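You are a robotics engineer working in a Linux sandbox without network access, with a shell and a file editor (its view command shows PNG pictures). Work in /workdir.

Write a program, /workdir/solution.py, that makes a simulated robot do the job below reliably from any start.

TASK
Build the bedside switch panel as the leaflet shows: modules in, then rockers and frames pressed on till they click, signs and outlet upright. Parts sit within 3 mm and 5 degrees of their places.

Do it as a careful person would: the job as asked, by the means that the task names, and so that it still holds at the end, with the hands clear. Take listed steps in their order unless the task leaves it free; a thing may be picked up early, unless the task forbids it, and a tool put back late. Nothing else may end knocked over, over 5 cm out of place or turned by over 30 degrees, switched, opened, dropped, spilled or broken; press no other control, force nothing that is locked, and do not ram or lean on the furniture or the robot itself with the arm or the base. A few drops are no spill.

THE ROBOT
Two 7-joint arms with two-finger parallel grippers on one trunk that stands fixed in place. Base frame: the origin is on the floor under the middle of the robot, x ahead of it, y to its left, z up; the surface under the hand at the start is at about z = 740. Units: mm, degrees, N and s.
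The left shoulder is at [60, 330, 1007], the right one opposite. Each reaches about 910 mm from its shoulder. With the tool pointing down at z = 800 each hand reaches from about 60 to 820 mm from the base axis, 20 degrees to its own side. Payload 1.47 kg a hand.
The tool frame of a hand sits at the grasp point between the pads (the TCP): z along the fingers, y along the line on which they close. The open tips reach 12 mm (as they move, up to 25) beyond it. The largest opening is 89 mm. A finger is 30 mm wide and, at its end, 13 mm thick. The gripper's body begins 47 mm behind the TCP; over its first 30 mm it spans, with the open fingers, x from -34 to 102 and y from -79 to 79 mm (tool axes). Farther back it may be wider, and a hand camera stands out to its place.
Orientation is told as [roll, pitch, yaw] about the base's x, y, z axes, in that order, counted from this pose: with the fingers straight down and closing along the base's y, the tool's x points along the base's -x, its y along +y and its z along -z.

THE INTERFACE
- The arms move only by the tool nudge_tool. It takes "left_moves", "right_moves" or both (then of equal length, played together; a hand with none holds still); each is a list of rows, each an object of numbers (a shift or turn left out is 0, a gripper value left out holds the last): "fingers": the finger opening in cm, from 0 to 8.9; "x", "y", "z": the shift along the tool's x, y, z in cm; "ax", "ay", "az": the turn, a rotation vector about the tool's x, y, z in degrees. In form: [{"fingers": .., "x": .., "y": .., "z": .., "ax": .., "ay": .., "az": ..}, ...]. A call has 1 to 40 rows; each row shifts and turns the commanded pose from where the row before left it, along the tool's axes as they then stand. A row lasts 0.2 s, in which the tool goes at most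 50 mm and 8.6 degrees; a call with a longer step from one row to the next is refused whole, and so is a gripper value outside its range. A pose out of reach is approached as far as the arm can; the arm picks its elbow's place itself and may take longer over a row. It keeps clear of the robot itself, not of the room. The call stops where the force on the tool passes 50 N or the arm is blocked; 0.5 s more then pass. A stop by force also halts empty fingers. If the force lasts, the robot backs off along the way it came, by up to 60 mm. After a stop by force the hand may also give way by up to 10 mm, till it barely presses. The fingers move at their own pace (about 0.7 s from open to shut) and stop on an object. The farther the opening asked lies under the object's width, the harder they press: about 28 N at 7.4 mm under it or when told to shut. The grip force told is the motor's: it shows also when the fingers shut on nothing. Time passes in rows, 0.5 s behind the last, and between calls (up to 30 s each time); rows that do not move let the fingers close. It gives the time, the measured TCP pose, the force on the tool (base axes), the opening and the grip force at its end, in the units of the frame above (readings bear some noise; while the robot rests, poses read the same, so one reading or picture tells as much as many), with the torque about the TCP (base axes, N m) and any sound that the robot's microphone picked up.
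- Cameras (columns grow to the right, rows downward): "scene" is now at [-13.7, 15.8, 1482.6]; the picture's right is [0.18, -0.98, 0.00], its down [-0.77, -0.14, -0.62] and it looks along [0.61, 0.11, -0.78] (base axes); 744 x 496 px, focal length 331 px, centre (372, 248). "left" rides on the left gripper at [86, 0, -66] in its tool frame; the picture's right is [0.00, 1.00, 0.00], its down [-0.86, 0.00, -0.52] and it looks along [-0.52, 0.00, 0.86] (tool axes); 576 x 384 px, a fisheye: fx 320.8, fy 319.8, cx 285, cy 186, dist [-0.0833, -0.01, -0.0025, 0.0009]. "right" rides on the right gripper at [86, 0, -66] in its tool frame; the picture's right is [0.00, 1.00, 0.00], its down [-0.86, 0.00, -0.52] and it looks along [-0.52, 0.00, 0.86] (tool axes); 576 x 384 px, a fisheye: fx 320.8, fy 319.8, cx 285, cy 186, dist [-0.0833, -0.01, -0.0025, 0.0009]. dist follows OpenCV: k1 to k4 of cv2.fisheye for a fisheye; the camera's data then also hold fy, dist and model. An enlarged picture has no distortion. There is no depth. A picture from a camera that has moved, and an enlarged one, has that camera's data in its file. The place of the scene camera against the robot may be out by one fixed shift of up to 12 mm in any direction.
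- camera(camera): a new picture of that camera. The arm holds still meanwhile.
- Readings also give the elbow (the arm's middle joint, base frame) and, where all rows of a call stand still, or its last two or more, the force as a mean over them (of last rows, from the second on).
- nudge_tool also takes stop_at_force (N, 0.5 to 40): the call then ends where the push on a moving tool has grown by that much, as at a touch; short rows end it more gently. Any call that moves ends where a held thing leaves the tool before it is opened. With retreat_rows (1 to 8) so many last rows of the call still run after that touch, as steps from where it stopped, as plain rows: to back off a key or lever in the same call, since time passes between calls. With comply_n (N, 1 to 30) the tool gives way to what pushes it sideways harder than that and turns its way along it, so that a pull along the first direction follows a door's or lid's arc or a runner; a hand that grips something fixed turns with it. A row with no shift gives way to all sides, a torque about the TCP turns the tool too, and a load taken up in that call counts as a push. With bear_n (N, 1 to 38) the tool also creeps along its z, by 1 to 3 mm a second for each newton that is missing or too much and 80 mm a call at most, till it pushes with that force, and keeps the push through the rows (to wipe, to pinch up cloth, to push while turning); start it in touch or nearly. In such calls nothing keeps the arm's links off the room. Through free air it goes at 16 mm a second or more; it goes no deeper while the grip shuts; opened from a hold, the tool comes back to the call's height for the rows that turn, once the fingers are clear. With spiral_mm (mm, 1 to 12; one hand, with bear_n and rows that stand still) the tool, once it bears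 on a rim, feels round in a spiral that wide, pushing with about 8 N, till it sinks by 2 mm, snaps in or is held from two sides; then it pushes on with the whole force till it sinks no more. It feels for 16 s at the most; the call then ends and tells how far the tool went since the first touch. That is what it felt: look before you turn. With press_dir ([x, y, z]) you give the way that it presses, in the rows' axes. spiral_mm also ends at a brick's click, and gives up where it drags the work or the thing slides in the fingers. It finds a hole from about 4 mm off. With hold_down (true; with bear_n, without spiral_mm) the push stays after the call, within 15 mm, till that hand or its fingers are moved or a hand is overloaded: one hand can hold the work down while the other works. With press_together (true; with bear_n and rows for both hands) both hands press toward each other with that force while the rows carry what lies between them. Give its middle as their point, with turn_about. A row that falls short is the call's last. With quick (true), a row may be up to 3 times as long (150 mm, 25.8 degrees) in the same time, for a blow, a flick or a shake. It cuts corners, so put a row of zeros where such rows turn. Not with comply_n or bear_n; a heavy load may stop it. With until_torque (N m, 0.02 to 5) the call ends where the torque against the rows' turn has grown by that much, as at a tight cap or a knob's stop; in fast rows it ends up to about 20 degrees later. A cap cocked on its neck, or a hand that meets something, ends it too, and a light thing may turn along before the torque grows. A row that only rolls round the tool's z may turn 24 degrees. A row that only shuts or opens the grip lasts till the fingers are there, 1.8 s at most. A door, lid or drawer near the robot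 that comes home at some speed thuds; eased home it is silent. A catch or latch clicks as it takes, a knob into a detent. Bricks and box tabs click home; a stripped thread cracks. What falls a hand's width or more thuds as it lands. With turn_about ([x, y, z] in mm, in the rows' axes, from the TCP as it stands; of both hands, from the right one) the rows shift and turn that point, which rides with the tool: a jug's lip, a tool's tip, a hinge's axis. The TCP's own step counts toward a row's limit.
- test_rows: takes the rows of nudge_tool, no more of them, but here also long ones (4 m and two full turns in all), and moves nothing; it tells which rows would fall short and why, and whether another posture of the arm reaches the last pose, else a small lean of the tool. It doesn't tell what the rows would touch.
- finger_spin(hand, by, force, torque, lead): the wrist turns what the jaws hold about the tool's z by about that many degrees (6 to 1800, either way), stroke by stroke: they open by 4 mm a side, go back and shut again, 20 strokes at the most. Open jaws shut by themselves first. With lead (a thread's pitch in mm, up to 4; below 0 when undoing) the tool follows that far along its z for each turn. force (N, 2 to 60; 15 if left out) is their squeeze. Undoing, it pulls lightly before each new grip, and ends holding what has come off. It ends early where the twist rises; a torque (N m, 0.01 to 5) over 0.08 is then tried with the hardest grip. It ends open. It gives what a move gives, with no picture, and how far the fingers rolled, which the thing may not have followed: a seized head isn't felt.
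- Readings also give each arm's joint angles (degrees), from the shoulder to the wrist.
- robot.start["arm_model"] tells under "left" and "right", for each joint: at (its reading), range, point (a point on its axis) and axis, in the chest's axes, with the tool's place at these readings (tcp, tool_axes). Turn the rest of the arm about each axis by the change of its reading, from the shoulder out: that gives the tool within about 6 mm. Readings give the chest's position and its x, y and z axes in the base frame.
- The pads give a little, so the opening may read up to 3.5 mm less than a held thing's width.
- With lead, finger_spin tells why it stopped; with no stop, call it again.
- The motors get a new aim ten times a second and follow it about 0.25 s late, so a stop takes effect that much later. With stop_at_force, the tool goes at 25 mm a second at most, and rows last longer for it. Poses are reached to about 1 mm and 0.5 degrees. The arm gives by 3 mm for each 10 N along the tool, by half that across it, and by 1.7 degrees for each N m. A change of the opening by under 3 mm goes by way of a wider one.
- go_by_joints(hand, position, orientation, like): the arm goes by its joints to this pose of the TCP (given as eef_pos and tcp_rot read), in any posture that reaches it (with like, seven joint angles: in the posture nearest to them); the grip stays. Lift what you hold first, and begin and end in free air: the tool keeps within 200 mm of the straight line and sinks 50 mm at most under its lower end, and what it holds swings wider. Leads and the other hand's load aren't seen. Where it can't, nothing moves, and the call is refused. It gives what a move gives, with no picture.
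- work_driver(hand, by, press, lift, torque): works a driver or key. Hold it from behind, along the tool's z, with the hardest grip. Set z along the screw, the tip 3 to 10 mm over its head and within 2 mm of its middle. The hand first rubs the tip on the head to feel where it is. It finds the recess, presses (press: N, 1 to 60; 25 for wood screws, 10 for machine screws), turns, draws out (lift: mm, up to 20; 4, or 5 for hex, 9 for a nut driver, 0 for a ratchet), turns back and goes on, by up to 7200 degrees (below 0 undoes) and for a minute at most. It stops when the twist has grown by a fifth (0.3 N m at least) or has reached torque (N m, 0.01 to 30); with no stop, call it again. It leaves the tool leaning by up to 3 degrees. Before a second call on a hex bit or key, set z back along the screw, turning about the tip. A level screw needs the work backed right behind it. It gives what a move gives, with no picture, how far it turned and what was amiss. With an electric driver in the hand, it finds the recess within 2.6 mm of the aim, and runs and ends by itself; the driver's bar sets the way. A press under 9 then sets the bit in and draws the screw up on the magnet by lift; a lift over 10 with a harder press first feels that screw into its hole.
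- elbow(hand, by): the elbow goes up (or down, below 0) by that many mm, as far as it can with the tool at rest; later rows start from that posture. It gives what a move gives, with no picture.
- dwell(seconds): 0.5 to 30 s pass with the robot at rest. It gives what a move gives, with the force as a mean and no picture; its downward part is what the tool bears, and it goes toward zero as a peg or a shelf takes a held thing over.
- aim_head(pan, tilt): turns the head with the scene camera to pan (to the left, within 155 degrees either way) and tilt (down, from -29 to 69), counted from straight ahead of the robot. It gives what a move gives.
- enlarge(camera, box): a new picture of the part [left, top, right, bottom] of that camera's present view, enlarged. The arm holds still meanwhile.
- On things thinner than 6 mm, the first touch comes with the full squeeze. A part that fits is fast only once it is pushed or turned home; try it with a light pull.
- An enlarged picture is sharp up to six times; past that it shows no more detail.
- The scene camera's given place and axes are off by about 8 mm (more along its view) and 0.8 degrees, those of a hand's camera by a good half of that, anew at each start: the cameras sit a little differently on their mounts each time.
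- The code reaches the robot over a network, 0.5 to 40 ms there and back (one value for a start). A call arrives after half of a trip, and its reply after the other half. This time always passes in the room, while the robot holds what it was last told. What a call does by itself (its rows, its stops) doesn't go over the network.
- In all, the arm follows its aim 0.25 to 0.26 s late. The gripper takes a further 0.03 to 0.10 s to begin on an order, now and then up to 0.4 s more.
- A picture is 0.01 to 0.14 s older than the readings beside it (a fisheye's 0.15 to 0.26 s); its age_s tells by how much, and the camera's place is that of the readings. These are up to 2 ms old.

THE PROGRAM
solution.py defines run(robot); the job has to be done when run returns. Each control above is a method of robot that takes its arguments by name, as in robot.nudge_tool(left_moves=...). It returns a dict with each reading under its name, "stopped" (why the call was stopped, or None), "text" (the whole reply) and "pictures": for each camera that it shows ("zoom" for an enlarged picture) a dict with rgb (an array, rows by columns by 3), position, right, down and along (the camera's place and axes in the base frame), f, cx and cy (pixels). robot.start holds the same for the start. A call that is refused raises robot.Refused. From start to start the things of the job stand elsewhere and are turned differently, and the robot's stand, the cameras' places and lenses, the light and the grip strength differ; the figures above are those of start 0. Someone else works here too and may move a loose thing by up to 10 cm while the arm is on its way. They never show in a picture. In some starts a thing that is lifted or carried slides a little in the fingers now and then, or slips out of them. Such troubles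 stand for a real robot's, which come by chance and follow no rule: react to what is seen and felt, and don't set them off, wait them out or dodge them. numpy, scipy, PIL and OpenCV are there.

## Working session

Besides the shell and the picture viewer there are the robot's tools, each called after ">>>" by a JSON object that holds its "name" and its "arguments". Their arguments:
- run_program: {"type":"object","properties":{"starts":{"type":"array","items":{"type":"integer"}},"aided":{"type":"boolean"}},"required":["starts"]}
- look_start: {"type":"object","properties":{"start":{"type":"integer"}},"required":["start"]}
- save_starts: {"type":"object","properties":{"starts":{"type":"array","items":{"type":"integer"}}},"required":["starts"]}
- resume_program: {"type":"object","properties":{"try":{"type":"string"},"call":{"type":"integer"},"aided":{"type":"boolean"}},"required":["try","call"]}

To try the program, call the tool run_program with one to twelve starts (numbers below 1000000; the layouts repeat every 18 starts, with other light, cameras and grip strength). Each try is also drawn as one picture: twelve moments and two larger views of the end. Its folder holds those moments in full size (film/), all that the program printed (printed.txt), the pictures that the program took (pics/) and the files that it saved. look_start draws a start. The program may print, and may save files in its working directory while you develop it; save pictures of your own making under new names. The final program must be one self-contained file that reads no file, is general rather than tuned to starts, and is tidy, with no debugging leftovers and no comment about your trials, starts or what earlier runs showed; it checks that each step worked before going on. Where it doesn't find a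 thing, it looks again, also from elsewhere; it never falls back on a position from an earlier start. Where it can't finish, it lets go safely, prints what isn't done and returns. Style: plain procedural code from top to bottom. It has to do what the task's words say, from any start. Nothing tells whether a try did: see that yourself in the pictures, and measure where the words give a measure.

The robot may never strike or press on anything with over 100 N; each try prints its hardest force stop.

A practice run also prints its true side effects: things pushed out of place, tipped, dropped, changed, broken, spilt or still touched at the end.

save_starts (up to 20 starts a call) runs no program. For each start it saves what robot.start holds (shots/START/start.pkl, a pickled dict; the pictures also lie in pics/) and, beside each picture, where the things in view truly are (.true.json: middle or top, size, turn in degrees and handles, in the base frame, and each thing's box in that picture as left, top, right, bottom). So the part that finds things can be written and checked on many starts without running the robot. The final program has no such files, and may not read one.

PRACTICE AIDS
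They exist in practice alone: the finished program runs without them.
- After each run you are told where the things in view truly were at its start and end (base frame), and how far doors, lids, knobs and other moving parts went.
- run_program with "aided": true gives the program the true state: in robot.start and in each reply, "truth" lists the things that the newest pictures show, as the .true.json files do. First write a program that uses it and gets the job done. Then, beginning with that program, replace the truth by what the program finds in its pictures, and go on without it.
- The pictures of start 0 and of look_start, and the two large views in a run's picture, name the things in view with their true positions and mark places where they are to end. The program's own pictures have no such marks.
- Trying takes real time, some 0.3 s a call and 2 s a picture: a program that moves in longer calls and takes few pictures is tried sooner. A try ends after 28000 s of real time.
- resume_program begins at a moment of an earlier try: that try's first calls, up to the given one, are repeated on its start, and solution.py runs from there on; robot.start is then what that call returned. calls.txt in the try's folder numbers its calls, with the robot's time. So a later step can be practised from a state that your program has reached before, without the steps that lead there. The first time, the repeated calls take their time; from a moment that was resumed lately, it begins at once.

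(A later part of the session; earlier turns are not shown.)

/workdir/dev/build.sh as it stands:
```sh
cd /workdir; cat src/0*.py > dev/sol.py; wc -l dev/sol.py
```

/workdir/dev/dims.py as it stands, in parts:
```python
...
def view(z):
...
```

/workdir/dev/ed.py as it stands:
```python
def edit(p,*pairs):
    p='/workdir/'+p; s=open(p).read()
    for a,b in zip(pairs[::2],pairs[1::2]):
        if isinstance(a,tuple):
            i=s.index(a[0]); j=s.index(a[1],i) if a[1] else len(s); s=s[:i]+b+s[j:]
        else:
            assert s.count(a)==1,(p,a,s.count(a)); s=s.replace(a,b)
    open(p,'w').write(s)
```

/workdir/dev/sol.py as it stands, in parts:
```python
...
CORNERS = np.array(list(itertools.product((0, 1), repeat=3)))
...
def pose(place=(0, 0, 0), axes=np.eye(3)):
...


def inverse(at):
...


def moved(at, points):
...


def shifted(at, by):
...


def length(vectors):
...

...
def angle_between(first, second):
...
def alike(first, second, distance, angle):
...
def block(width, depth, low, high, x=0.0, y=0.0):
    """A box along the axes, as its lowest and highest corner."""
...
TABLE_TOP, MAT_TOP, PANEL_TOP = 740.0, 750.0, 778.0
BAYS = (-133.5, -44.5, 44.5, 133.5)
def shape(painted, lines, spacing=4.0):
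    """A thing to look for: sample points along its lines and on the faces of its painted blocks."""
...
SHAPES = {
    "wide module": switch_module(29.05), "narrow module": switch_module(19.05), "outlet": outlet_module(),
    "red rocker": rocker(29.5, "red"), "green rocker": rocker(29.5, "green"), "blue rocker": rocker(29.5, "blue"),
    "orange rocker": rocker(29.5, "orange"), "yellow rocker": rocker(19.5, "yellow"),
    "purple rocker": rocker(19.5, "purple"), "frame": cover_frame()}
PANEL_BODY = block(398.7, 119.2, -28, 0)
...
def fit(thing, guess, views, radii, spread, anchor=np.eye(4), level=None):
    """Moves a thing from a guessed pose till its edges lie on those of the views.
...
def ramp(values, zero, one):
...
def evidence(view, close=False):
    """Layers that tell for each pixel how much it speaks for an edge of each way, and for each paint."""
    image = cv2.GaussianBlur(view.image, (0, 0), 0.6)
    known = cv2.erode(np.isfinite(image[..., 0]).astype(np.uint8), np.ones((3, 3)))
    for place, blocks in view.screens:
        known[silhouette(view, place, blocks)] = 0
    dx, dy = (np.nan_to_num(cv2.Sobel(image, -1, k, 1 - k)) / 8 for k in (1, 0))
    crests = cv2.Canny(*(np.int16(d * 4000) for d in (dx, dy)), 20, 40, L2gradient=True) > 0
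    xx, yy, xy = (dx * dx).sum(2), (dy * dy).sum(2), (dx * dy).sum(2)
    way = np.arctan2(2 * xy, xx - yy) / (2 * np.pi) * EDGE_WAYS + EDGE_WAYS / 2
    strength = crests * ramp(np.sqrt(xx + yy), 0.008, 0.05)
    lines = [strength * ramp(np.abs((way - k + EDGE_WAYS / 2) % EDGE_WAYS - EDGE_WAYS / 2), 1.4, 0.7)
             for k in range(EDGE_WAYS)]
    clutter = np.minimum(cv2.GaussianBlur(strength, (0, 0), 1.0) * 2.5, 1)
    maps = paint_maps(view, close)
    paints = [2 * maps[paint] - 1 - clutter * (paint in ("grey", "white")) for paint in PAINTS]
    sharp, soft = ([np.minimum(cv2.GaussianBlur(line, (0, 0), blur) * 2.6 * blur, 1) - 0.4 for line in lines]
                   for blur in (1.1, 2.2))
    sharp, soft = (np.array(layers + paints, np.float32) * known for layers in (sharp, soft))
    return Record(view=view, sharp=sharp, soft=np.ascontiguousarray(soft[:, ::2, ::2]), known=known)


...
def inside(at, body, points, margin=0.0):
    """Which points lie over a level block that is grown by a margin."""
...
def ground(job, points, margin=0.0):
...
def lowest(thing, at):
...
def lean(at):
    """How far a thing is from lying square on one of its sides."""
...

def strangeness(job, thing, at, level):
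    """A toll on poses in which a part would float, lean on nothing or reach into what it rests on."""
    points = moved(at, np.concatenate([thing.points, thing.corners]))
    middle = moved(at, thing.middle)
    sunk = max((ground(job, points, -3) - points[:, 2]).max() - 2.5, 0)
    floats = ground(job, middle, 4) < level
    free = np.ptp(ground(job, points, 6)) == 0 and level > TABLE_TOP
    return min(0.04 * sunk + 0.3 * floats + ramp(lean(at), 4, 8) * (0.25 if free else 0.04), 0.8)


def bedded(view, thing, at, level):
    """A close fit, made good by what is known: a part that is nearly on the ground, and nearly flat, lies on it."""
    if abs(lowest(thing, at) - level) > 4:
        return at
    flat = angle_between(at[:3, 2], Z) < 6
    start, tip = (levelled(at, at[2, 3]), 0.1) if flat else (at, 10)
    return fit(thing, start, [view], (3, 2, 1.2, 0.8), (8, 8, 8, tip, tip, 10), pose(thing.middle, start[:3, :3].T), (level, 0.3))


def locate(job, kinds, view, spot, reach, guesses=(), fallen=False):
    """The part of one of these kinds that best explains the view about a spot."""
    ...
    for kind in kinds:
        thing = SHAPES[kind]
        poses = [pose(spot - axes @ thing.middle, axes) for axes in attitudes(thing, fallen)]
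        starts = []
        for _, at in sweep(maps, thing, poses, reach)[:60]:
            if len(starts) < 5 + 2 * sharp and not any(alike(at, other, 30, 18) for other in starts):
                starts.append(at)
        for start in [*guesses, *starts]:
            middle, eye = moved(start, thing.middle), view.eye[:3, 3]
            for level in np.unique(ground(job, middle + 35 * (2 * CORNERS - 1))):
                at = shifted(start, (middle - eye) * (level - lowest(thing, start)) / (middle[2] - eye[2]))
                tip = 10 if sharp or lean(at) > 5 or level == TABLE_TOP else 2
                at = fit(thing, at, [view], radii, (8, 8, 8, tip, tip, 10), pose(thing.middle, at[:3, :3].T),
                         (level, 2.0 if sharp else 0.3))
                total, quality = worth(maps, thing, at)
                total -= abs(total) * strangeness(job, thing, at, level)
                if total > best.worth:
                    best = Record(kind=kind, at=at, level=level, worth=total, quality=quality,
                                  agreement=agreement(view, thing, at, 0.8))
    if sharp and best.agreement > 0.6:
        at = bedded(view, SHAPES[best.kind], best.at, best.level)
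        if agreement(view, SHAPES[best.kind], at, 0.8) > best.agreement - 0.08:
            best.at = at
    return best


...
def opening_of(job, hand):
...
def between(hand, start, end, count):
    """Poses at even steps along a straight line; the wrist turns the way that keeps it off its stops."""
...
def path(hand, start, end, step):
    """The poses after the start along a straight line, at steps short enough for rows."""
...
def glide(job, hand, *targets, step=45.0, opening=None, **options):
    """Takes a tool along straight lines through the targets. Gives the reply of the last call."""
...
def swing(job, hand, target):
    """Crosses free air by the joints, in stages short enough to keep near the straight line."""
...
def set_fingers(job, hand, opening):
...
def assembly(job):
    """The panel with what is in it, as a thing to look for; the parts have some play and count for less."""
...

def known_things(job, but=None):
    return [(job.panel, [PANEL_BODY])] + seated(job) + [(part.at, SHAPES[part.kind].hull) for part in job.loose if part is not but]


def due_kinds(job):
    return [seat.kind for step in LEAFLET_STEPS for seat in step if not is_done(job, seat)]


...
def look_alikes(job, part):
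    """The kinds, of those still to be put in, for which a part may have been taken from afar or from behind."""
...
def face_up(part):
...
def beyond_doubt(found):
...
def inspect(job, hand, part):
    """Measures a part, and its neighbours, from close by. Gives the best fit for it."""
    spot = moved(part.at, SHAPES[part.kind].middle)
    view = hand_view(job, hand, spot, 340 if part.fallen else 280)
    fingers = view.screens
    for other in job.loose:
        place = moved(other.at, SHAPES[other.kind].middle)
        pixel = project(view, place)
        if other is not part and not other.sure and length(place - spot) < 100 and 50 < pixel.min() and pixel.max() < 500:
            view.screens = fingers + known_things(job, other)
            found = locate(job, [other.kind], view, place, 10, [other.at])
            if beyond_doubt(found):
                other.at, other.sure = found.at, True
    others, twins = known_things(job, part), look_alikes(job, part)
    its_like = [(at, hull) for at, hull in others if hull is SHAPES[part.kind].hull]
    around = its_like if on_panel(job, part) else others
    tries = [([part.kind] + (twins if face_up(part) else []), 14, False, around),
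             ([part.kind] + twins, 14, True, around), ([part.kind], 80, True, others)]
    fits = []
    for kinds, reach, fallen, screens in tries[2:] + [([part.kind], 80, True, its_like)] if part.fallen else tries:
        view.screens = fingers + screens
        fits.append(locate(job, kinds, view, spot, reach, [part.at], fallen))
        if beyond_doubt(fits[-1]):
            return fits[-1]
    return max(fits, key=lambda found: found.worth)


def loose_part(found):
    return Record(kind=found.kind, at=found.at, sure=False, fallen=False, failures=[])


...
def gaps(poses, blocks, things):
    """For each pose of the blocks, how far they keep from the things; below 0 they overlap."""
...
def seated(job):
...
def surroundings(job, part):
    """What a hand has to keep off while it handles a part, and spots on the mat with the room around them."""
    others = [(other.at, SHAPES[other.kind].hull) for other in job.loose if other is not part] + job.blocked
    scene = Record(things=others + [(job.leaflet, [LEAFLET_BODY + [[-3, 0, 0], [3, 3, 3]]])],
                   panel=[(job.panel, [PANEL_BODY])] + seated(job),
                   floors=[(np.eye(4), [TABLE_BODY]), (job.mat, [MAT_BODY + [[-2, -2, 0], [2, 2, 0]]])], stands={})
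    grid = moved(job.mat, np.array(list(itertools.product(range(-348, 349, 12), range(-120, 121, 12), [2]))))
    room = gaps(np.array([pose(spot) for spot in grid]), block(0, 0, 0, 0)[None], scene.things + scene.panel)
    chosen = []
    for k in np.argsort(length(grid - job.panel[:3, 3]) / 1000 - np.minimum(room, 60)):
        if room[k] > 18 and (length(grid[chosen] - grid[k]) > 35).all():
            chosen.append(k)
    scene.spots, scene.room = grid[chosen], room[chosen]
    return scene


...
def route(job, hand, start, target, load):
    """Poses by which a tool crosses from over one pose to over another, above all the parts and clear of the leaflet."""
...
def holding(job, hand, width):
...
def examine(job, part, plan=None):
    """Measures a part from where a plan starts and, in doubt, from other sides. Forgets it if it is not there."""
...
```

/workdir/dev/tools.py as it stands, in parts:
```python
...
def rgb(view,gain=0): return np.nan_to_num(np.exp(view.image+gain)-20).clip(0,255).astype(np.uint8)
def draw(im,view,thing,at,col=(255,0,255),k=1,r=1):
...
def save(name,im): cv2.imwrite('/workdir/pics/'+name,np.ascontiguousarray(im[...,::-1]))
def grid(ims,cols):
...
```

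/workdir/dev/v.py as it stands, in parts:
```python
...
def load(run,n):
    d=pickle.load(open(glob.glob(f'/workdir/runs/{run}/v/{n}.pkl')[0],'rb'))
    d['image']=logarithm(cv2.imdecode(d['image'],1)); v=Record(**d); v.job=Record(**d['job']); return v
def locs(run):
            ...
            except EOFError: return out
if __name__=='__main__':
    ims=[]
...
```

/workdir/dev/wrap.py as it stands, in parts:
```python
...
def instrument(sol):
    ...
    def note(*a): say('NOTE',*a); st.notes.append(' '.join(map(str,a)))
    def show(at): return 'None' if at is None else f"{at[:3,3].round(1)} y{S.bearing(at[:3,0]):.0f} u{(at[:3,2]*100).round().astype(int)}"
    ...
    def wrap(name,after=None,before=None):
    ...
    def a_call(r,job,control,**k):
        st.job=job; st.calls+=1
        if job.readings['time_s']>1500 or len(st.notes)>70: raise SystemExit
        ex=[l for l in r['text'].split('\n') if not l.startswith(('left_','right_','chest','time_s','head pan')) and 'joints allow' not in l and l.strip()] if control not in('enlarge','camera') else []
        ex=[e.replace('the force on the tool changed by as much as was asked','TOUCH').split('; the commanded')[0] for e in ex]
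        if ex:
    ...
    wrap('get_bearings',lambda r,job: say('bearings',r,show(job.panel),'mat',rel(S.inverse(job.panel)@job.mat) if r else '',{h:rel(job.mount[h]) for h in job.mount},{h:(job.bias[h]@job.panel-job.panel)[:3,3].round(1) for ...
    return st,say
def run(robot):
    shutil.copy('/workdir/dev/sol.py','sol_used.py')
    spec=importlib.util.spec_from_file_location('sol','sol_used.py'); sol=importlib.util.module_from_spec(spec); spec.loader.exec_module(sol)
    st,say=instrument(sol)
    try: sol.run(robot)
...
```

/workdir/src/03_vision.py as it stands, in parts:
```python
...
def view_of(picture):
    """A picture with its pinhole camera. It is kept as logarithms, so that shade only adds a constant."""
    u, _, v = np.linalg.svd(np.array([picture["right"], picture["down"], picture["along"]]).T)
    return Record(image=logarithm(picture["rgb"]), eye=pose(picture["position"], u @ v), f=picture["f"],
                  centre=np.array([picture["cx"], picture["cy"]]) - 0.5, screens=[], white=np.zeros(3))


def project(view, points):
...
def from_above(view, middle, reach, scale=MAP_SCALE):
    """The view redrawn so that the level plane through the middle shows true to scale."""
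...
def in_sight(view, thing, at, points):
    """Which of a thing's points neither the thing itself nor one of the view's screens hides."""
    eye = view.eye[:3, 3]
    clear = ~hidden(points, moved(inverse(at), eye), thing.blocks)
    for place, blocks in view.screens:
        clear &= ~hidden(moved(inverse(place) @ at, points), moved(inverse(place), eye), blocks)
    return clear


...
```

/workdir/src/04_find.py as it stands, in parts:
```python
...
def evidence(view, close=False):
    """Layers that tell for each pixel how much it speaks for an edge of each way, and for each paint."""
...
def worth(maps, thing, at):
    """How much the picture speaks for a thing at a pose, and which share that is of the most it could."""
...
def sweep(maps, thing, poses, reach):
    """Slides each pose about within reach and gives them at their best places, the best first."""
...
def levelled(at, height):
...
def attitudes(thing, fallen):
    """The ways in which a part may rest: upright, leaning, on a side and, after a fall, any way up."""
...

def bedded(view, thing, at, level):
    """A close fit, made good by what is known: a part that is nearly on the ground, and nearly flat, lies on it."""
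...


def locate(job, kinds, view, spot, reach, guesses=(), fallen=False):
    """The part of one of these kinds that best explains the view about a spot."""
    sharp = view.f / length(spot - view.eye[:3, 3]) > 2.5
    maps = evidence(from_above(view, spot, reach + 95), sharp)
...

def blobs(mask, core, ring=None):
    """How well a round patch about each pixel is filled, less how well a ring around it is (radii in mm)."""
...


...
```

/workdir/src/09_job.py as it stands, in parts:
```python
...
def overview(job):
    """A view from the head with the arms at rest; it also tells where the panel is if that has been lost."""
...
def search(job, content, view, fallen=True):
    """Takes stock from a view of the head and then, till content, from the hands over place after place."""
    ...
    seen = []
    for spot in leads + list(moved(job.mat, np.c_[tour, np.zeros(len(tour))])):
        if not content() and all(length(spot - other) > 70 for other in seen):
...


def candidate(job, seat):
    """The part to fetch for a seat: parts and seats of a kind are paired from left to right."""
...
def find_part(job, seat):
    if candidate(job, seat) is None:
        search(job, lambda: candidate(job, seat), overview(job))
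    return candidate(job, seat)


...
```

View /workdir/pics/v.png

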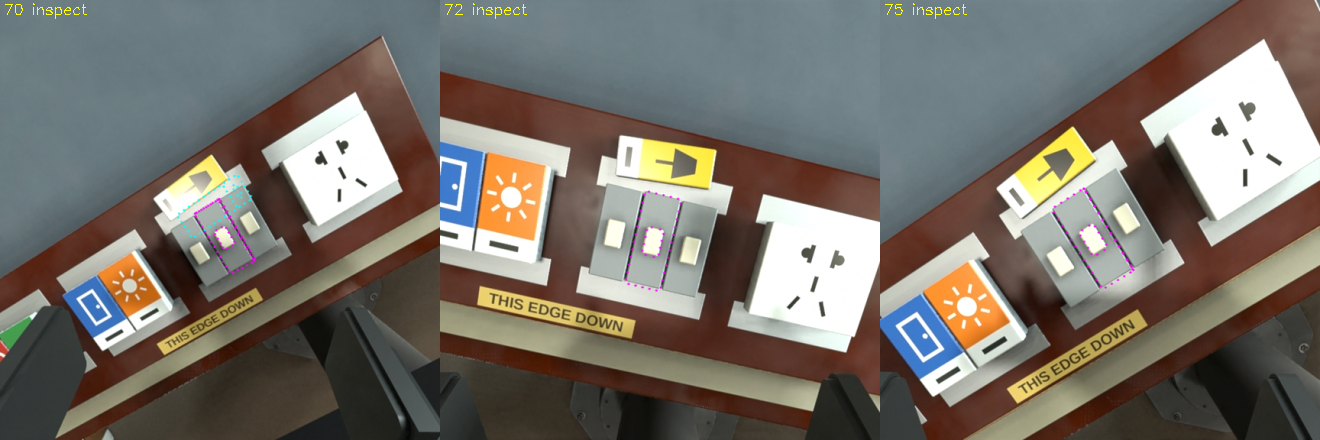

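```bash
cd /workdir/dev; cat > /tmp/e4.py <<'E'
import sys; sys.path.insert(0,'/workdir/dev')
from ed import edit
edit('src/02_models.py','''RAILS =''','''PANEL_WALLS = np.array([block(398.7, 119.2, -28, -22)] + [block(398.7, 37, -28, 0, 0, y) for y in (-41.1, 41.1)]
                       + [block(29, 119.2, -28, 0, x) for x in (-184, -89, 0, 89, 184)])
RAILS =''')
edit('src/03_vision.py','''    """A picture with its pinhole camera. It is kept as logarithms, so that shade only adds a constant."""''',
'''    """A picture with its pinhole camera. It is kept as logarithms, so that shade only adds a constant.

    Screens are blocks that hide part of it; backdrops are known things on which something may lie."""''',
'screens=[], white','screens=[], backdrops=[], white',
'''neither the thing itself nor one of the view's screens hides."""''','''neither the thing itself nor a screen or a backdrop hides."""''',
'''    for place, blocks in view.screens:
        clear''','''    for place, blocks in view.screens + [(place, one.blocks) for place, one in view.backdrops]:
        clear''')
edit('src/04_find.py','''    strength = crests * ramp(np.sqrt(xx + yy), 0.008, 0.05)
''','''    strength = crests * ramp(np.sqrt(xx + yy), 0.008, 0.05)
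    for place, thing in view.backdrops:
        shown = in_sight(view, thing, place, thing.points)
        ends = project(view, moved(place, thing.points[shown, None] + thing.ways[shown, None] * [[-2], [2]]))
        explained = cv2.polylines(np.zeros_like(known), np.round(ends.clip(-1e4, 1e4)).astype(np.int32), False, 1, 3)
        strength = np.where(explained, np.minimum(strength, 0.35), strength)
''',
('def strangeness(','def bedded'),'''def lowered(view, thing, at, level):
    """A pose slid along the line of sight till the thing's lowest corner is at a level."""
    sight = moved(at, thing.middle) - view.eye[:3, 3]
    return shifted(at, sight * (level - lowest(thing, at)) / sight[2])


def built(job):
    return [(job.panel, PANEL_WALLS)] + seated(job)


def perches(job, view, thing, at):
    """The levels at which a part that is seen in a pose may rest: on the ground about it, or on the backdrop."""
    levels = list(np.unique(ground(job, moved(at, thing.middle) + 35 * (2 * CORNERS - 1))))
    if view.backdrops:
        heights = PANEL_TOP + np.arange(30.5, -22, -2)
        meets = gaps(np.array([lowered(view, thing, at, height) for height in heights]), thing.hull, built(job)) < -2
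        levels += [heights[meets.argmax()] + 3] if meets.any() else []
    return levels


def strangeness(job, view, thing, at, level):
    """A toll on poses in which a part would float, lean on nothing or reach into what it rests on."""
    points = moved(at, np.concatenate([thing.points, thing.corners]))
    middle = moved(at, thing.middle)
    sunk = (np.minimum(ground(job, points, -3), MAT_TOP) - points[:, 2]).max()
    gap = gaps(at[None], thing.hull, built(job))[0]
    floats = ground(job, middle, 4) < level and (gap > 3 or not view.backdrops)
    free = np.ptp(ground(job, points, 6)) == 0 and level == MAT_TOP
    leaning = ramp(lean(at), 4, 8) * (0.25 if free else 0.04)
    return min(0.04 * max(sunk - 2.5, 0) + 0.15 * max(-gap - 3, 0) + 0.3 * floats + leaning, 0.8)


''',
'''            middle, eye = moved(start, thing.middle), view.eye[:3, 3]
            for level in np.unique(ground(job, middle + 35 * (2 * CORNERS - 1))):
                at = shifted(start, (middle - eye) * (level - lowest(thing, start)) / (middle[2] - eye[2]))
''','''            for level in perches(job, view, thing, start):
                at = lowered(view, thing, start, level)
''',
'''(level, 2.0 if sharp else 0.3))''','''(level, 4.0 if view.backdrops else 2.0 if sharp else 0.3))''',
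'strangeness(job, thing, at, level)\n                if','strangeness(job, view, thing, at, level)\n                if',
'''    if sharp and best.agreement > 0.6:''','''    if sharp and best.agreement > 0.6 and best.level in (TABLE_TOP, MAT_TOP, PANEL_TOP):''')
edit('src/06_look.py',('    others, twins = known_things','def loose_part'),'''    twins = look_alikes(job, part)
    tries = [] if part.fallen else [([part.kind] + twins * face_up(part), spot, 14), ([part.kind] + twins, spot, 15)]
    for level in (MAT_TOP, PANEL_TOP) if inside(job.panel, PANEL_BODY, spot, 80) else (MAT_TOP,):
        tries.append(([part.kind], np.r_[spot[:2], level + SHAPES[part.kind].middle[2]], 80))
    fits = []
    for kinds, middle, reach in tries:
        if middle[2] > PANEL_TOP - 10 and inside(job.panel, PANEL_BODY, middle, reach):
            view.screens, view.backdrops = fingers + loose_things(job, part), [(job.panel, assembly(job))]
        else:
            view.screens, view.backdrops = fingers + known_things(job, part), []
        fits.append(locate(job, kinds, view, middle, reach, [part.at], reach > 14))
        if beyond_doubt(fits[-1]):
            return fits[-1]
    return max(fits, key=lambda found: found.worth)


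''',
('def known_things','def due_kinds'),'''def loose_things(job, but=None):
    return [(part.at, SHAPES[part.kind].hull) for part in job.loose if part is not but]


def known_things(job, but=None):
    return [(job.panel, [PANEL_BODY])] + seated(job) + loose_things(job, but)


''')
edit('src/07_plan.py','''    others = [(other.at, SHAPES[other.kind].hull) for other in job.loose if other is not part] + job.blocked
    scene = Record(things=others + [''','''    scene = Record(things=loose_things(job, part) + job.blocked + [''')
E
python /tmp/e4.py; sh build.sh; sed -i "s/v=Record(\*\*d); v.job/v=Record(**{'backdrops':[],**d}); v.job/" v.py
cat > t32.py <<'E'
"""re-run inspect on stored views: t32.py run n n n  (part = the loose one nearest the spot)"""
from v import *
import sol
def redo(run,n,fallen=None,kind=None):
    v=load(run,n); job=v.job; job.readings={}
    part=min(job.loose,key=lambda p:length(moved(p.at,SHAPES[p.kind].middle)-v.spot))
    if fallen is not None: part.fallen=fallen
    sol.hand_view=lambda *a:v
    f=sol.locate; L=[]
    def g(*a): r=f(*a); L.append((a[4],r)); return r
    sol.locate=g; t=time.time(); r=sol.inspect(job,v.hand,part); sol.locate=f
    print(run,n,part.kind,'fallen'*part.fallen,f'{time.time()-t:.1f}s')
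    for reach,x in L:
        if x.kind==part.kind or x is r: print('   *'[3*(x is r)],reach,x.kind,show(x.at),f'L{x.level:.0f} w{x.worth:.0f} q{x.quality:.2f} a{x.agreement:.2f}')
    return v,r
if __name__=='__main__':
    ims=[]; fallen=None
    for a in sys.argv[1:]:
        if a=='F': fallen=True; continue
        if not a.isdigit(): run=a; continue
        v,r=redo(run,a,fallen); im=rgb(v).copy(); v.backdrops=[]; v.screens=[]; draw(im,v,SHAPES[r.kind],r.at,r=1.1)
        k=440/im.shape[0]; im=cv2.resize(im,None,fx=k,fy=k,interpolation=cv2.INTER_AREA); cv2.putText(im,a,(3,14),0,.5,(255,255,0),1); ims.append(im)
    save('v.png',grid(ims,min(3,len(ims))))
E
python t32.py F 021_start15 70 71 72 75 77 79 021_start11 12
```

```text
1780 dev/sol.py
021_start15 70 yellow rocker fallen 3.2s
  80 yellow rocker [452.2  90.3 778. ] yaw 2.3 up [-0.  0.  1.] L778 w0 q0.00 a0.35
* 80 yellow rocker [429.9 114.7 796.7] yaw 89.8 up [-0.03 -0.06 -1.  ] L790 w25 q0.12 a0.83
021_start15 71 yellow rocker fallen 4.3s
  80 yellow rocker [367.7  84.7 787.9] yaw -168.5 up [ 1.   -0.01 -0.01] L778 w5 q0.08 a0.40
* 80 yellow rocker [471.7  97.2 777.9] yaw -176.2 up [-0.04  0.03  1.  ] L778 w168 q0.79 a1.00
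021_start15 72 yellow rocker fallen 3.4s
  80 yellow rocker [431.2  94.8 788.5] yaw 90.6 up [-0.05  0.14 -0.99] L778 w0 q0.00 a0.87
* 80 yellow rocker [472.2  97.3 778.5] yaw -175.6 up [-0.19  0.01  0.98] L778 w123 q0.63 a0.98
021_start15 75 yellow rocker fallen 3.3s
  80 yellow rocker [430.1  95.3 787.5] yaw 89.6 up [-0.01 -0.14 -0.99] L778 w0 q0.00 a0.89
* 80 yellow rocker [471.3  97.7 778.1] yaw -175.3 up [ 0. -0.  1.] L778 w125 q0.61 a0.97
021_start15 77 yellow rocker fallen 4.1s
  80 yellow rocker [430.6  94.5 787.2] yaw 89.8 up [-0.02  0.08 -1.  ] L778 w0 q0.00 a0.87
* 80 yellow rocker [471.5  96.4 778.7] yaw -175.9 up [-0.03  0.04  1.  ] L778 w157 q0.75 a1.00
021_start15 79 yellow rocker fallen 5.0s
  80 yellow rocker [482.6 111.3 750. ] yaw 179.9 up [-0. -0.  1.] L750 w7 q0.33 a1.00
* 80 yellow rocker [470.9  97.2 779. ] yaw -175.6 up [0.1  0.01 0.99] L778 w140 q0.68 a0.97
021_start11 12 wide module fallen 2.0s
* 80 wide module [591.  342.5 750.1] yaw 114.4 up [-0. -0.  1.] L750 w181 q0.86 a1.00
```

```bash
cd /workdir/dev; cat > /tmp/e5.py <<'E'
import sys; sys.path.insert(0,'/workdir/dev')
from ed import edit
edit('src/04_find.py','view.eye[:3, 3]) > 2.5','view.eye[:3, 3]) > 1.9')
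edit('src/06_look.py','''        if beyond_doubt(fits[-1]):
            return fits[-1]''','''        if beyond_doubt(fits[-1]) and reach < 80:
            return fits[-1]''')
E
python /tmp/e5.py; sh build.sh; python t32.py F 021_start15 70 71 72 75 77 79; python - <<'E'
import sys; sys.path.insert(0,'/workdir/dev')
from v import *
for n in (70,71,80,9,10):
    v=load('021_start15' if n>20 else '021_start8',n); print(n,v.by,v.f,v.f/length(v.spot-v.eye[:3,3]),v.image.shape)
print(load('021_start15',1).f)
v=load('021_start15',3); job=v.job
job=load('021_start15',70).job
print((inverse(job.mat)@job.panel)[:3,3])
E
```

```text
1780 dev/sol.py
021_start15 70 yellow rocker fallen 3.6s
  80 yellow rocker [452.2  90.3 778. ] yaw 2.3 up [-0.  0.  1.] L778 w0 q0.00 a0.35
* 80 yellow rocker [429.9 114.7 796.7] yaw 89.8 up [-0.03 -0.06 -1.  ] L790 w25 q0.12 a0.83
021_start15 71 yellow rocker fallen 4.5s
  80 yellow rocker [348.  103.2 749.7] yaw 0.3 up [ 0.15 -0.02 -0.99] L740 w50 q0.30 a0.50
* 80 yellow rocker [471.7  97.2 777.9] yaw -176.2 up [-0.04  0.03  1.  ] L778 w168 q0.79 a1.00
021_start15 72 yellow rocker fallen 4.4s
  80 yellow rocker [351.9 107.8 753.3] yaw -0.4 up [-0.31  0.12 -0.94] L740 w83 q0.57 a0.68
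* 80 yellow rocker [470.8  97.4 778.2] yaw -175.2 up [ 0.02 -0.01  1.  ] L778 w158 q0.77 a0.97
021_start15 75 yellow rocker fallen 4.4s
  80 yellow rocker [349.3  63.6 750. ] yaw -0.7 up [ 0.11  0.01 -0.99] L740 w28 q0.19 a0.46
* 80 yellow rocker [472.4  96.9 780.9] yaw -175.4 up [-0.23  0.11  0.97] L778 w157 q0.76 a0.98
021_start15 77 yellow rocker fallen 4.5s
  80 yellow rocker [348.9  29.2 751.1] yaw -179.2 up [ 0.33 -0.02 -0.94] L740 w45 q0.34 a0.36
* 80 yellow rocker [471.5  96.4 778.7] yaw -175.9 up [-0.03  0.04  1.  ] L778 w157 q0.75 a1.00
021_start15 79 yellow rocker fallen 3.8s
  80 yellow rocker [499.2 158.9 786.2] yaw 0.2 up [-0.02  0.01 -1.  ] L778 w13 q0.15 a0.50
* 80 yellow rocker [470.9  97.2 779. ] yaw -175.6 up [0.1  0.01 0.99] L778 w140 q0.68 a0.97
70 inspect 382.4 1.8360060996276895 (576, 576, 3)
71 inspect 507.0 2.6101104879392447 (576, 576, 3)
80 inspect 502.3 2.416116000600464 (576, 576, 3)
9 calibrate 416.7 2.128077430891487 (576, 576, 3)
10 search 303.8 0.990701143510624 (576, 576, 3)
1294.8
[ -0.04 -81.89  28.01]
```

View /workdir/pics/v.png

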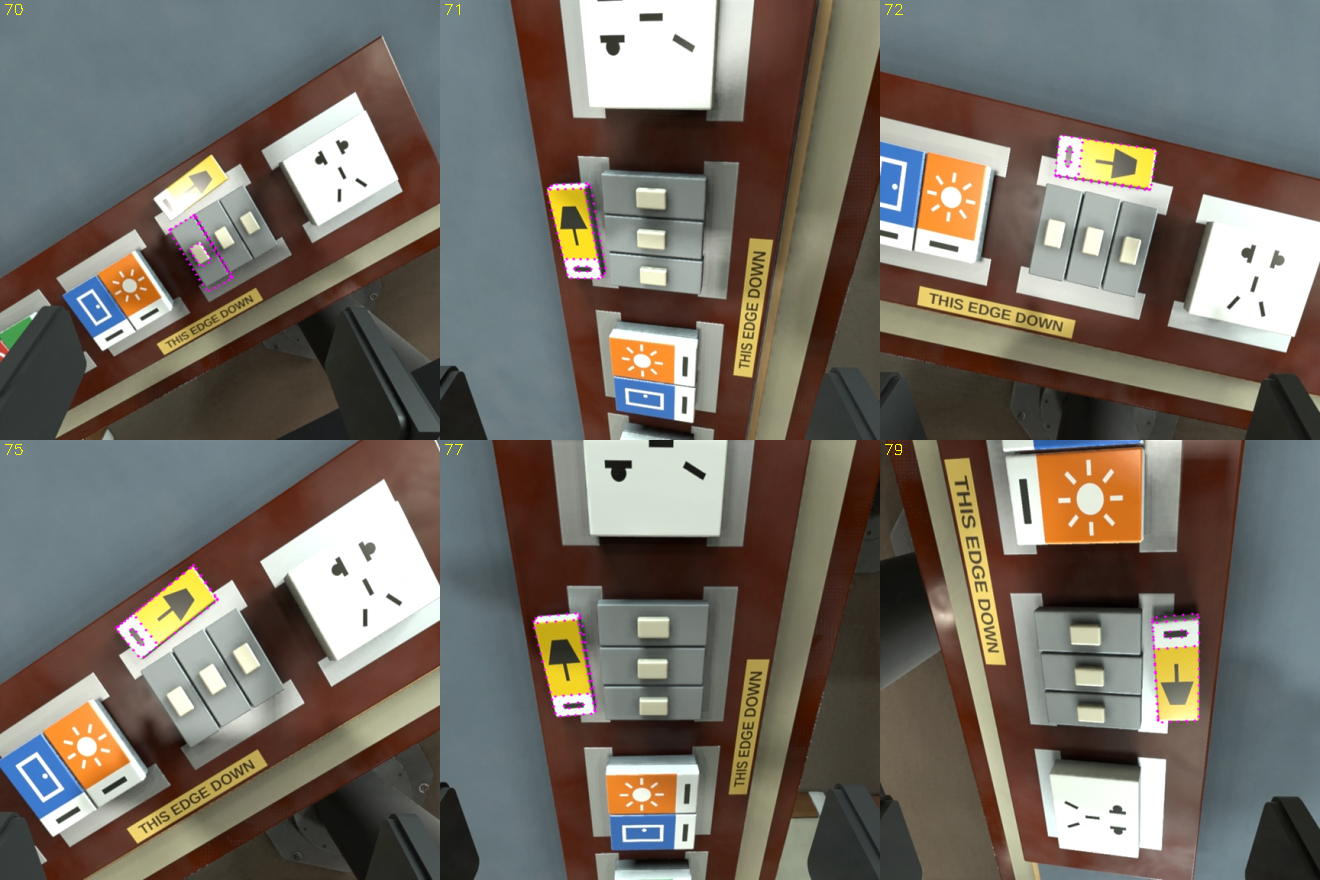

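```bash
cd /workdir/dev; cat > /tmp/e6.py <<'E'
import sys; sys.path.insert(0,'/workdir/dev')
from ed import edit
edit('src/04_find.py',('def bedded(','def blobs'),'''def bedded(view, thing, at, level, flat):
    """A close fit, made good by what is known: the part rests on the ground, perhaps flat."""
    start, tip = (levelled(at, at[2, 3]), 0.1) if flat else (at, 10)
    anchor = pose(thing.middle, start[:3, :3].T)
    return fit(thing, lowered(view, thing, start, level), [view], (3, 2, 1.2, 0.8), (8, 8, 8, tip, tip, 10), anchor, (level, 0.3))


def locate(job, kinds, view, spot, reach, guesses=(), fallen=False):
    """The part of one of these kinds that best explains the view about a spot."""
    def judged(kind, at, level):
        total, quality = worth(maps, SHAPES[kind], at)
        toll = strangeness(job, view, SHAPES[kind], at, level)
        return Record(kind=kind, at=at, level=level, worth=total - abs(total) * toll, quality=quality * min(1.3 - toll, 1),
                      agreement=agreement(view, SHAPES[kind], at, 0.8))

    close = length(spot - view.eye[:3, 3]) < 270
    maps = evidence(from_above(view, spot, reach + 95), close)
    radii, depth = ((4, 3, 2, 1.2, 0.8), 4.0 if view.backdrops else 2.0) if close else ((3, 2, 1.5), 0.3)
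    fits = []
    for kind in kinds:
        thing = SHAPES[kind]
        poses = [pose(spot - axes @ thing.middle, axes) for axes in attitudes(thing, fallen)]
        starts = []
        for _, at in sweep(maps, thing, poses, reach)[:60]:
            if len(starts) < 5 + 2 * close and not any(alike(at, other, 30, 18) for other in starts):
                starts.append(at)
        for start in [*guesses, *starts]:
            for level in perches(job, view, thing, start):
                tip = 10 if close or lean(start) > 5 or level == TABLE_TOP else 2
                at = fit(thing, lowered(view, thing, start, level), [view], radii, (8, 8, 8, tip, tip, 10),
                         pose(thing.middle, start[:3, :3].T), (level, depth))
                fits.append(judged(kind, at, level))
    best = max(fits, key=lambda found: found.worth)
    thing, tilt = SHAPES[best.kind], angle_between(best.at[:3, 2], Z)
    level = min((TABLE_TOP, MAT_TOP, PANEL_TOP), key=lambda one: abs(one - lowest(thing, best.at)))
    if close and best.agreement > 0.6 and abs(lowest(thing, best.at) - level) < 4:
        for flat in (True, False) if tilt < 16 else (False,):
            other = judged(best.kind, bedded(view, thing, best.at, level, flat), level)
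            if other.agreement > best.agreement - 0.08 and (other.worth > 0.93 * best.worth or tilt < 6 or not flat):
                best.at = other.at
                break
    return best


''')
edit('src/09_job.py','''        search(job, lambda: candidate(job, seat), overview(job))
''','''        search(job, lambda: candidate(job, seat), overview(job))
''','''    for spot in leads + list(moved(job.mat, np.c_[tour, np.zeros(len(tour))])):''','''    for spot in leads + list(moved(job.mat, np.c_[tour, np.zeros(len(tour))])):''',
'''    if candidate(job, seat) is None:
        search(job, lambda: candidate(job, seat), overview(job))
''','''    """Gives a part for a seat. If none is known, it is looked for on the table and then on the panel."""
    if candidate(job, seat) is None:
        search(job, lambda: candidate(job, seat), overview(job))
    for bay in sorted(BAYS, key=lambda x: abs(x - seat.at[0, 3])):
        if candidate(job, seat) is None:
            job.loose.append(Record(kind=seat.kind, at=job.panel @ pose(X * bay), sure=False, fallen=True, failures=[]))
            examine(job, job.loose[-1])
''')
edit('dev/wrap.py','''    return st,say
''','''    P=float(open('/workdir/dev/drop.txt').read()); rng=np.random.default_rng(); own=S.travel
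    def dropping(job,hand,target,load=S.NOTHING):
        if len(load) and sys._getframe(1).f_code.co_name=='put_in' and rng.random()<P:
            w=S.opening_of(job,hand); first,*way=S.route(job,hand,job.aim[hand],target,load)
            S.glide(job,hand,first,step=25)
            ps=S.between(hand,first,way[-1],20); d=S.length((way[-1]-first)[:3,3])/20
            k=int(np.clip(20-rng.uniform(15,110)/d,2,19)); S.swing(job,hand,ps[k])
            if S.holding(job,hand,w):
                S.glide(job,hand,ps[min(20,k+max(1,int(45/d)))],step=rng.uniform(8,30),opening=w+6); S.set_fingers(job,hand,max(w-9,2)); note('INJECT')
            return False
        return own(job,hand,target,load)
    S.travel=dropping
    return st,say
''',"job.readings['time_s']>1500 or len(st.notes)>70","job.readings['time_s']>2000 or len(st.notes)>110")
E
python /tmp/e6.py; sh build.sh; echo 0.35 > drop.txt; python t32.py F 021_start15 70 71 72 75 77 79 | grep '\*'; cat t6.py
```

```text
1789 dev/sol.py
* 80 yellow rocker [471.2  97.8 778. ] yaw -176.2 up [-0.  0.  1.] L778 w135 q0.65 a0.93
* 80 yellow rocker [471.5  97.1 778. ] yaw -175.5 up [-0.  0.  1.] L778 w168 q0.79 a1.00
* 80 yellow rocker [470.9  97.3 778. ] yaw -175.3 up [ 0. -0.  1.] L778 w158 q0.77 a0.97
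* 80 yellow rocker [471.4  97.6 778. ] yaw -175.3 up [ 0. -0.  1.] L778 w157 q0.76 a0.98
* 80 yellow rocker [471.5  96.7 777.9] yaw -175.6 up [-0.  0.  1.] L778 w157 q0.75 a1.00
* 80 yellow rocker [471.6  97.  778. ] yaw -175.4 up [ 0. -0.  1.] L778 w140 q0.68 a0.97
from tools import *
import sol
cv2.setNumThreads(1)
ALL=['wide module']*4+['narrow module']*3+['outlet']+[c+' rocker' for c in 'red green blue orange yellow yellow purple'.split()]+['frame']*4
def one(s):
    v,job=prepared(s)
    try: job.leaflet=pickle.load(open(f'/tmp/leaf{s}.pkl','rb'))
    except Exception: job.leaflet=find_leaflet(v,job.mat)[0]; pickle.dump(job.leaflet,open(f'/tmp/leaf{s}.pkl','wb'))
    v.screens=[(job.panel,[PANEL_BODY])]
    sol.TRACE.clear(); t=time.time(); job.phantoms=[]; F=survey(job,v,ALL)[0]; t=time.time()-t
    pickle.dump((F,job),open(f'/tmp/found{s}.pkl','wb'))
    T=truth(s); C=np.array([moved(p.at,SHAPES[p.kind].middle) for p in F]); TC=np.array([x['centre'] for x in T])
    D=TC[:,None]-C[None]; j=length(D).argmin(1); off=np.median(D[np.arange(len(T)),j],0)*[1,1,0]; D=D-off; j=length(D).argmin(1)
    msg=[]; ims=[]; v.screens=[]
    for i,x in enumerate(T):
        p=F[j[i]]; e=D[i,j[i]]; tilt=angle_between(p.at[:3,2],Z); w=SHAPES[p.kind].handles[0][0][1,0]*2
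        if length(e)>3.5 or abs(tilt-x['tilt'])>8 or abs(w-x['size'][0])>2:
            c=TC[i]-off; a=from_above(v,c,45,2.5); im=rgb(a); lab='none'
            near=[q for _,_,_,q in sol.TRACE if hasattr(q,'at') and length(moved(q.at,SHAPES[q.kind].middle)-c)<30]
            if near:
                q=max(near,key=lambda q:q.worth); draw(im,a,SHAPES[q.kind],q.at,r=.7); lab=f'{q.kind[:8]} q{q.quality:.2f} t{angle_between(q.at[:3,2],Z):.0f}'
            im=np.ascontiguousarray(np.rot90(im)); cv2.putText(im,f"{s} {x['name'][:6]} t{x['tilt']} e{length(e):.0f}",(2,12),0,.45,(0,255,255),1); cv2.putText(im,lab,(2,220),0,.45,(0,255,255),1); ims.append(im)
    rej=[(round(float(p.quality),2),round(float(p.agreement),2)) for k,_,_,p in sol.TRACE if not any(p is f for f in F)]
    a=from_above(v,job.mat[:3,3]+Z*10,(235,490),1); im=rgb(a)
    for p in F: draw(im,a,SHAPES[p.kind],p.at,r=.6)
    save(f'f{s}.png',np.rot90(im))
    return f"{s}:n={len(F)} {t:.0f}s q{min(p.quality for p in F):.2f} rej{len(rej)} {sorted(set(r for r in rej if r[0]>.22),reverse=True)} bad{len(ims)}",ims
if __name__=='__main__':
    from multiprocessing import Pool
    S=list(map(int,sys.argv[1:])) or list(range(18))+[18,23,30]
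    R=list(Pool(2).imap(one,S)); print(' | '.join(r for r,_ in R)); ims=sum([i for _,i in R],[])
    if ims: save('m.png',grid(ims,8))
```

```bash
cd /workdir/dev; sed -i 's/job.phantoms=\[\];/job.phantoms=[]; job.done=[];/' t6.py; ls /tmp/al*.pkl | wc -l; time python t6.py
```

```text
21
0:n=19 16s q0.47 rej0 [] bad0 | 1:n=19 14s q0.53 rej0 [] bad0 | 2:n=19 14s q0.42 rej0 [] bad1 | 3:n=19 12s q0.28 rej0 [] bad0 | 4:n=19 15s q0.45 rej0 [] bad0 | 5:n=19 16s q0.43 rej0 [] bad1 | 6:n=19 18s q0.41 rej1 [] bad1 | 7:n=19 17s q0.47 rej0 [] bad1 | 8:n=19 16s q0.32 rej0 [] bad1 | 9:n=19 17s q0.36 rej0 [] bad1 | 10:n=19 15s q0.49 rej0 [] bad0 | 11:n=19 18s q0.29 rej5 [] bad0 | 12:n=19 19s q0.42 rej2 [] bad0 | 13:n=19 17s q0.37 rej0 [] bad1 | 14:n=19 17s q0.59 rej0 [] bad0 | 15:n=19 18s q0.38 rej0 [] bad0 | 16:n=19 17s q0.45 rej0 [] bad0 | 17:n=19 16s q0.52 rej0 [] bad0 | 18:n=19 16s q0.37 rej0 [] bad0 | 23:n=19 16s q0.41 rej0 [] bad0 | 30:n=19 15s q0.41 rej1 [(0.25, 0.62)] bad0
real	3m16.960s
user	5m59.172s
sys	0m4.798s
```

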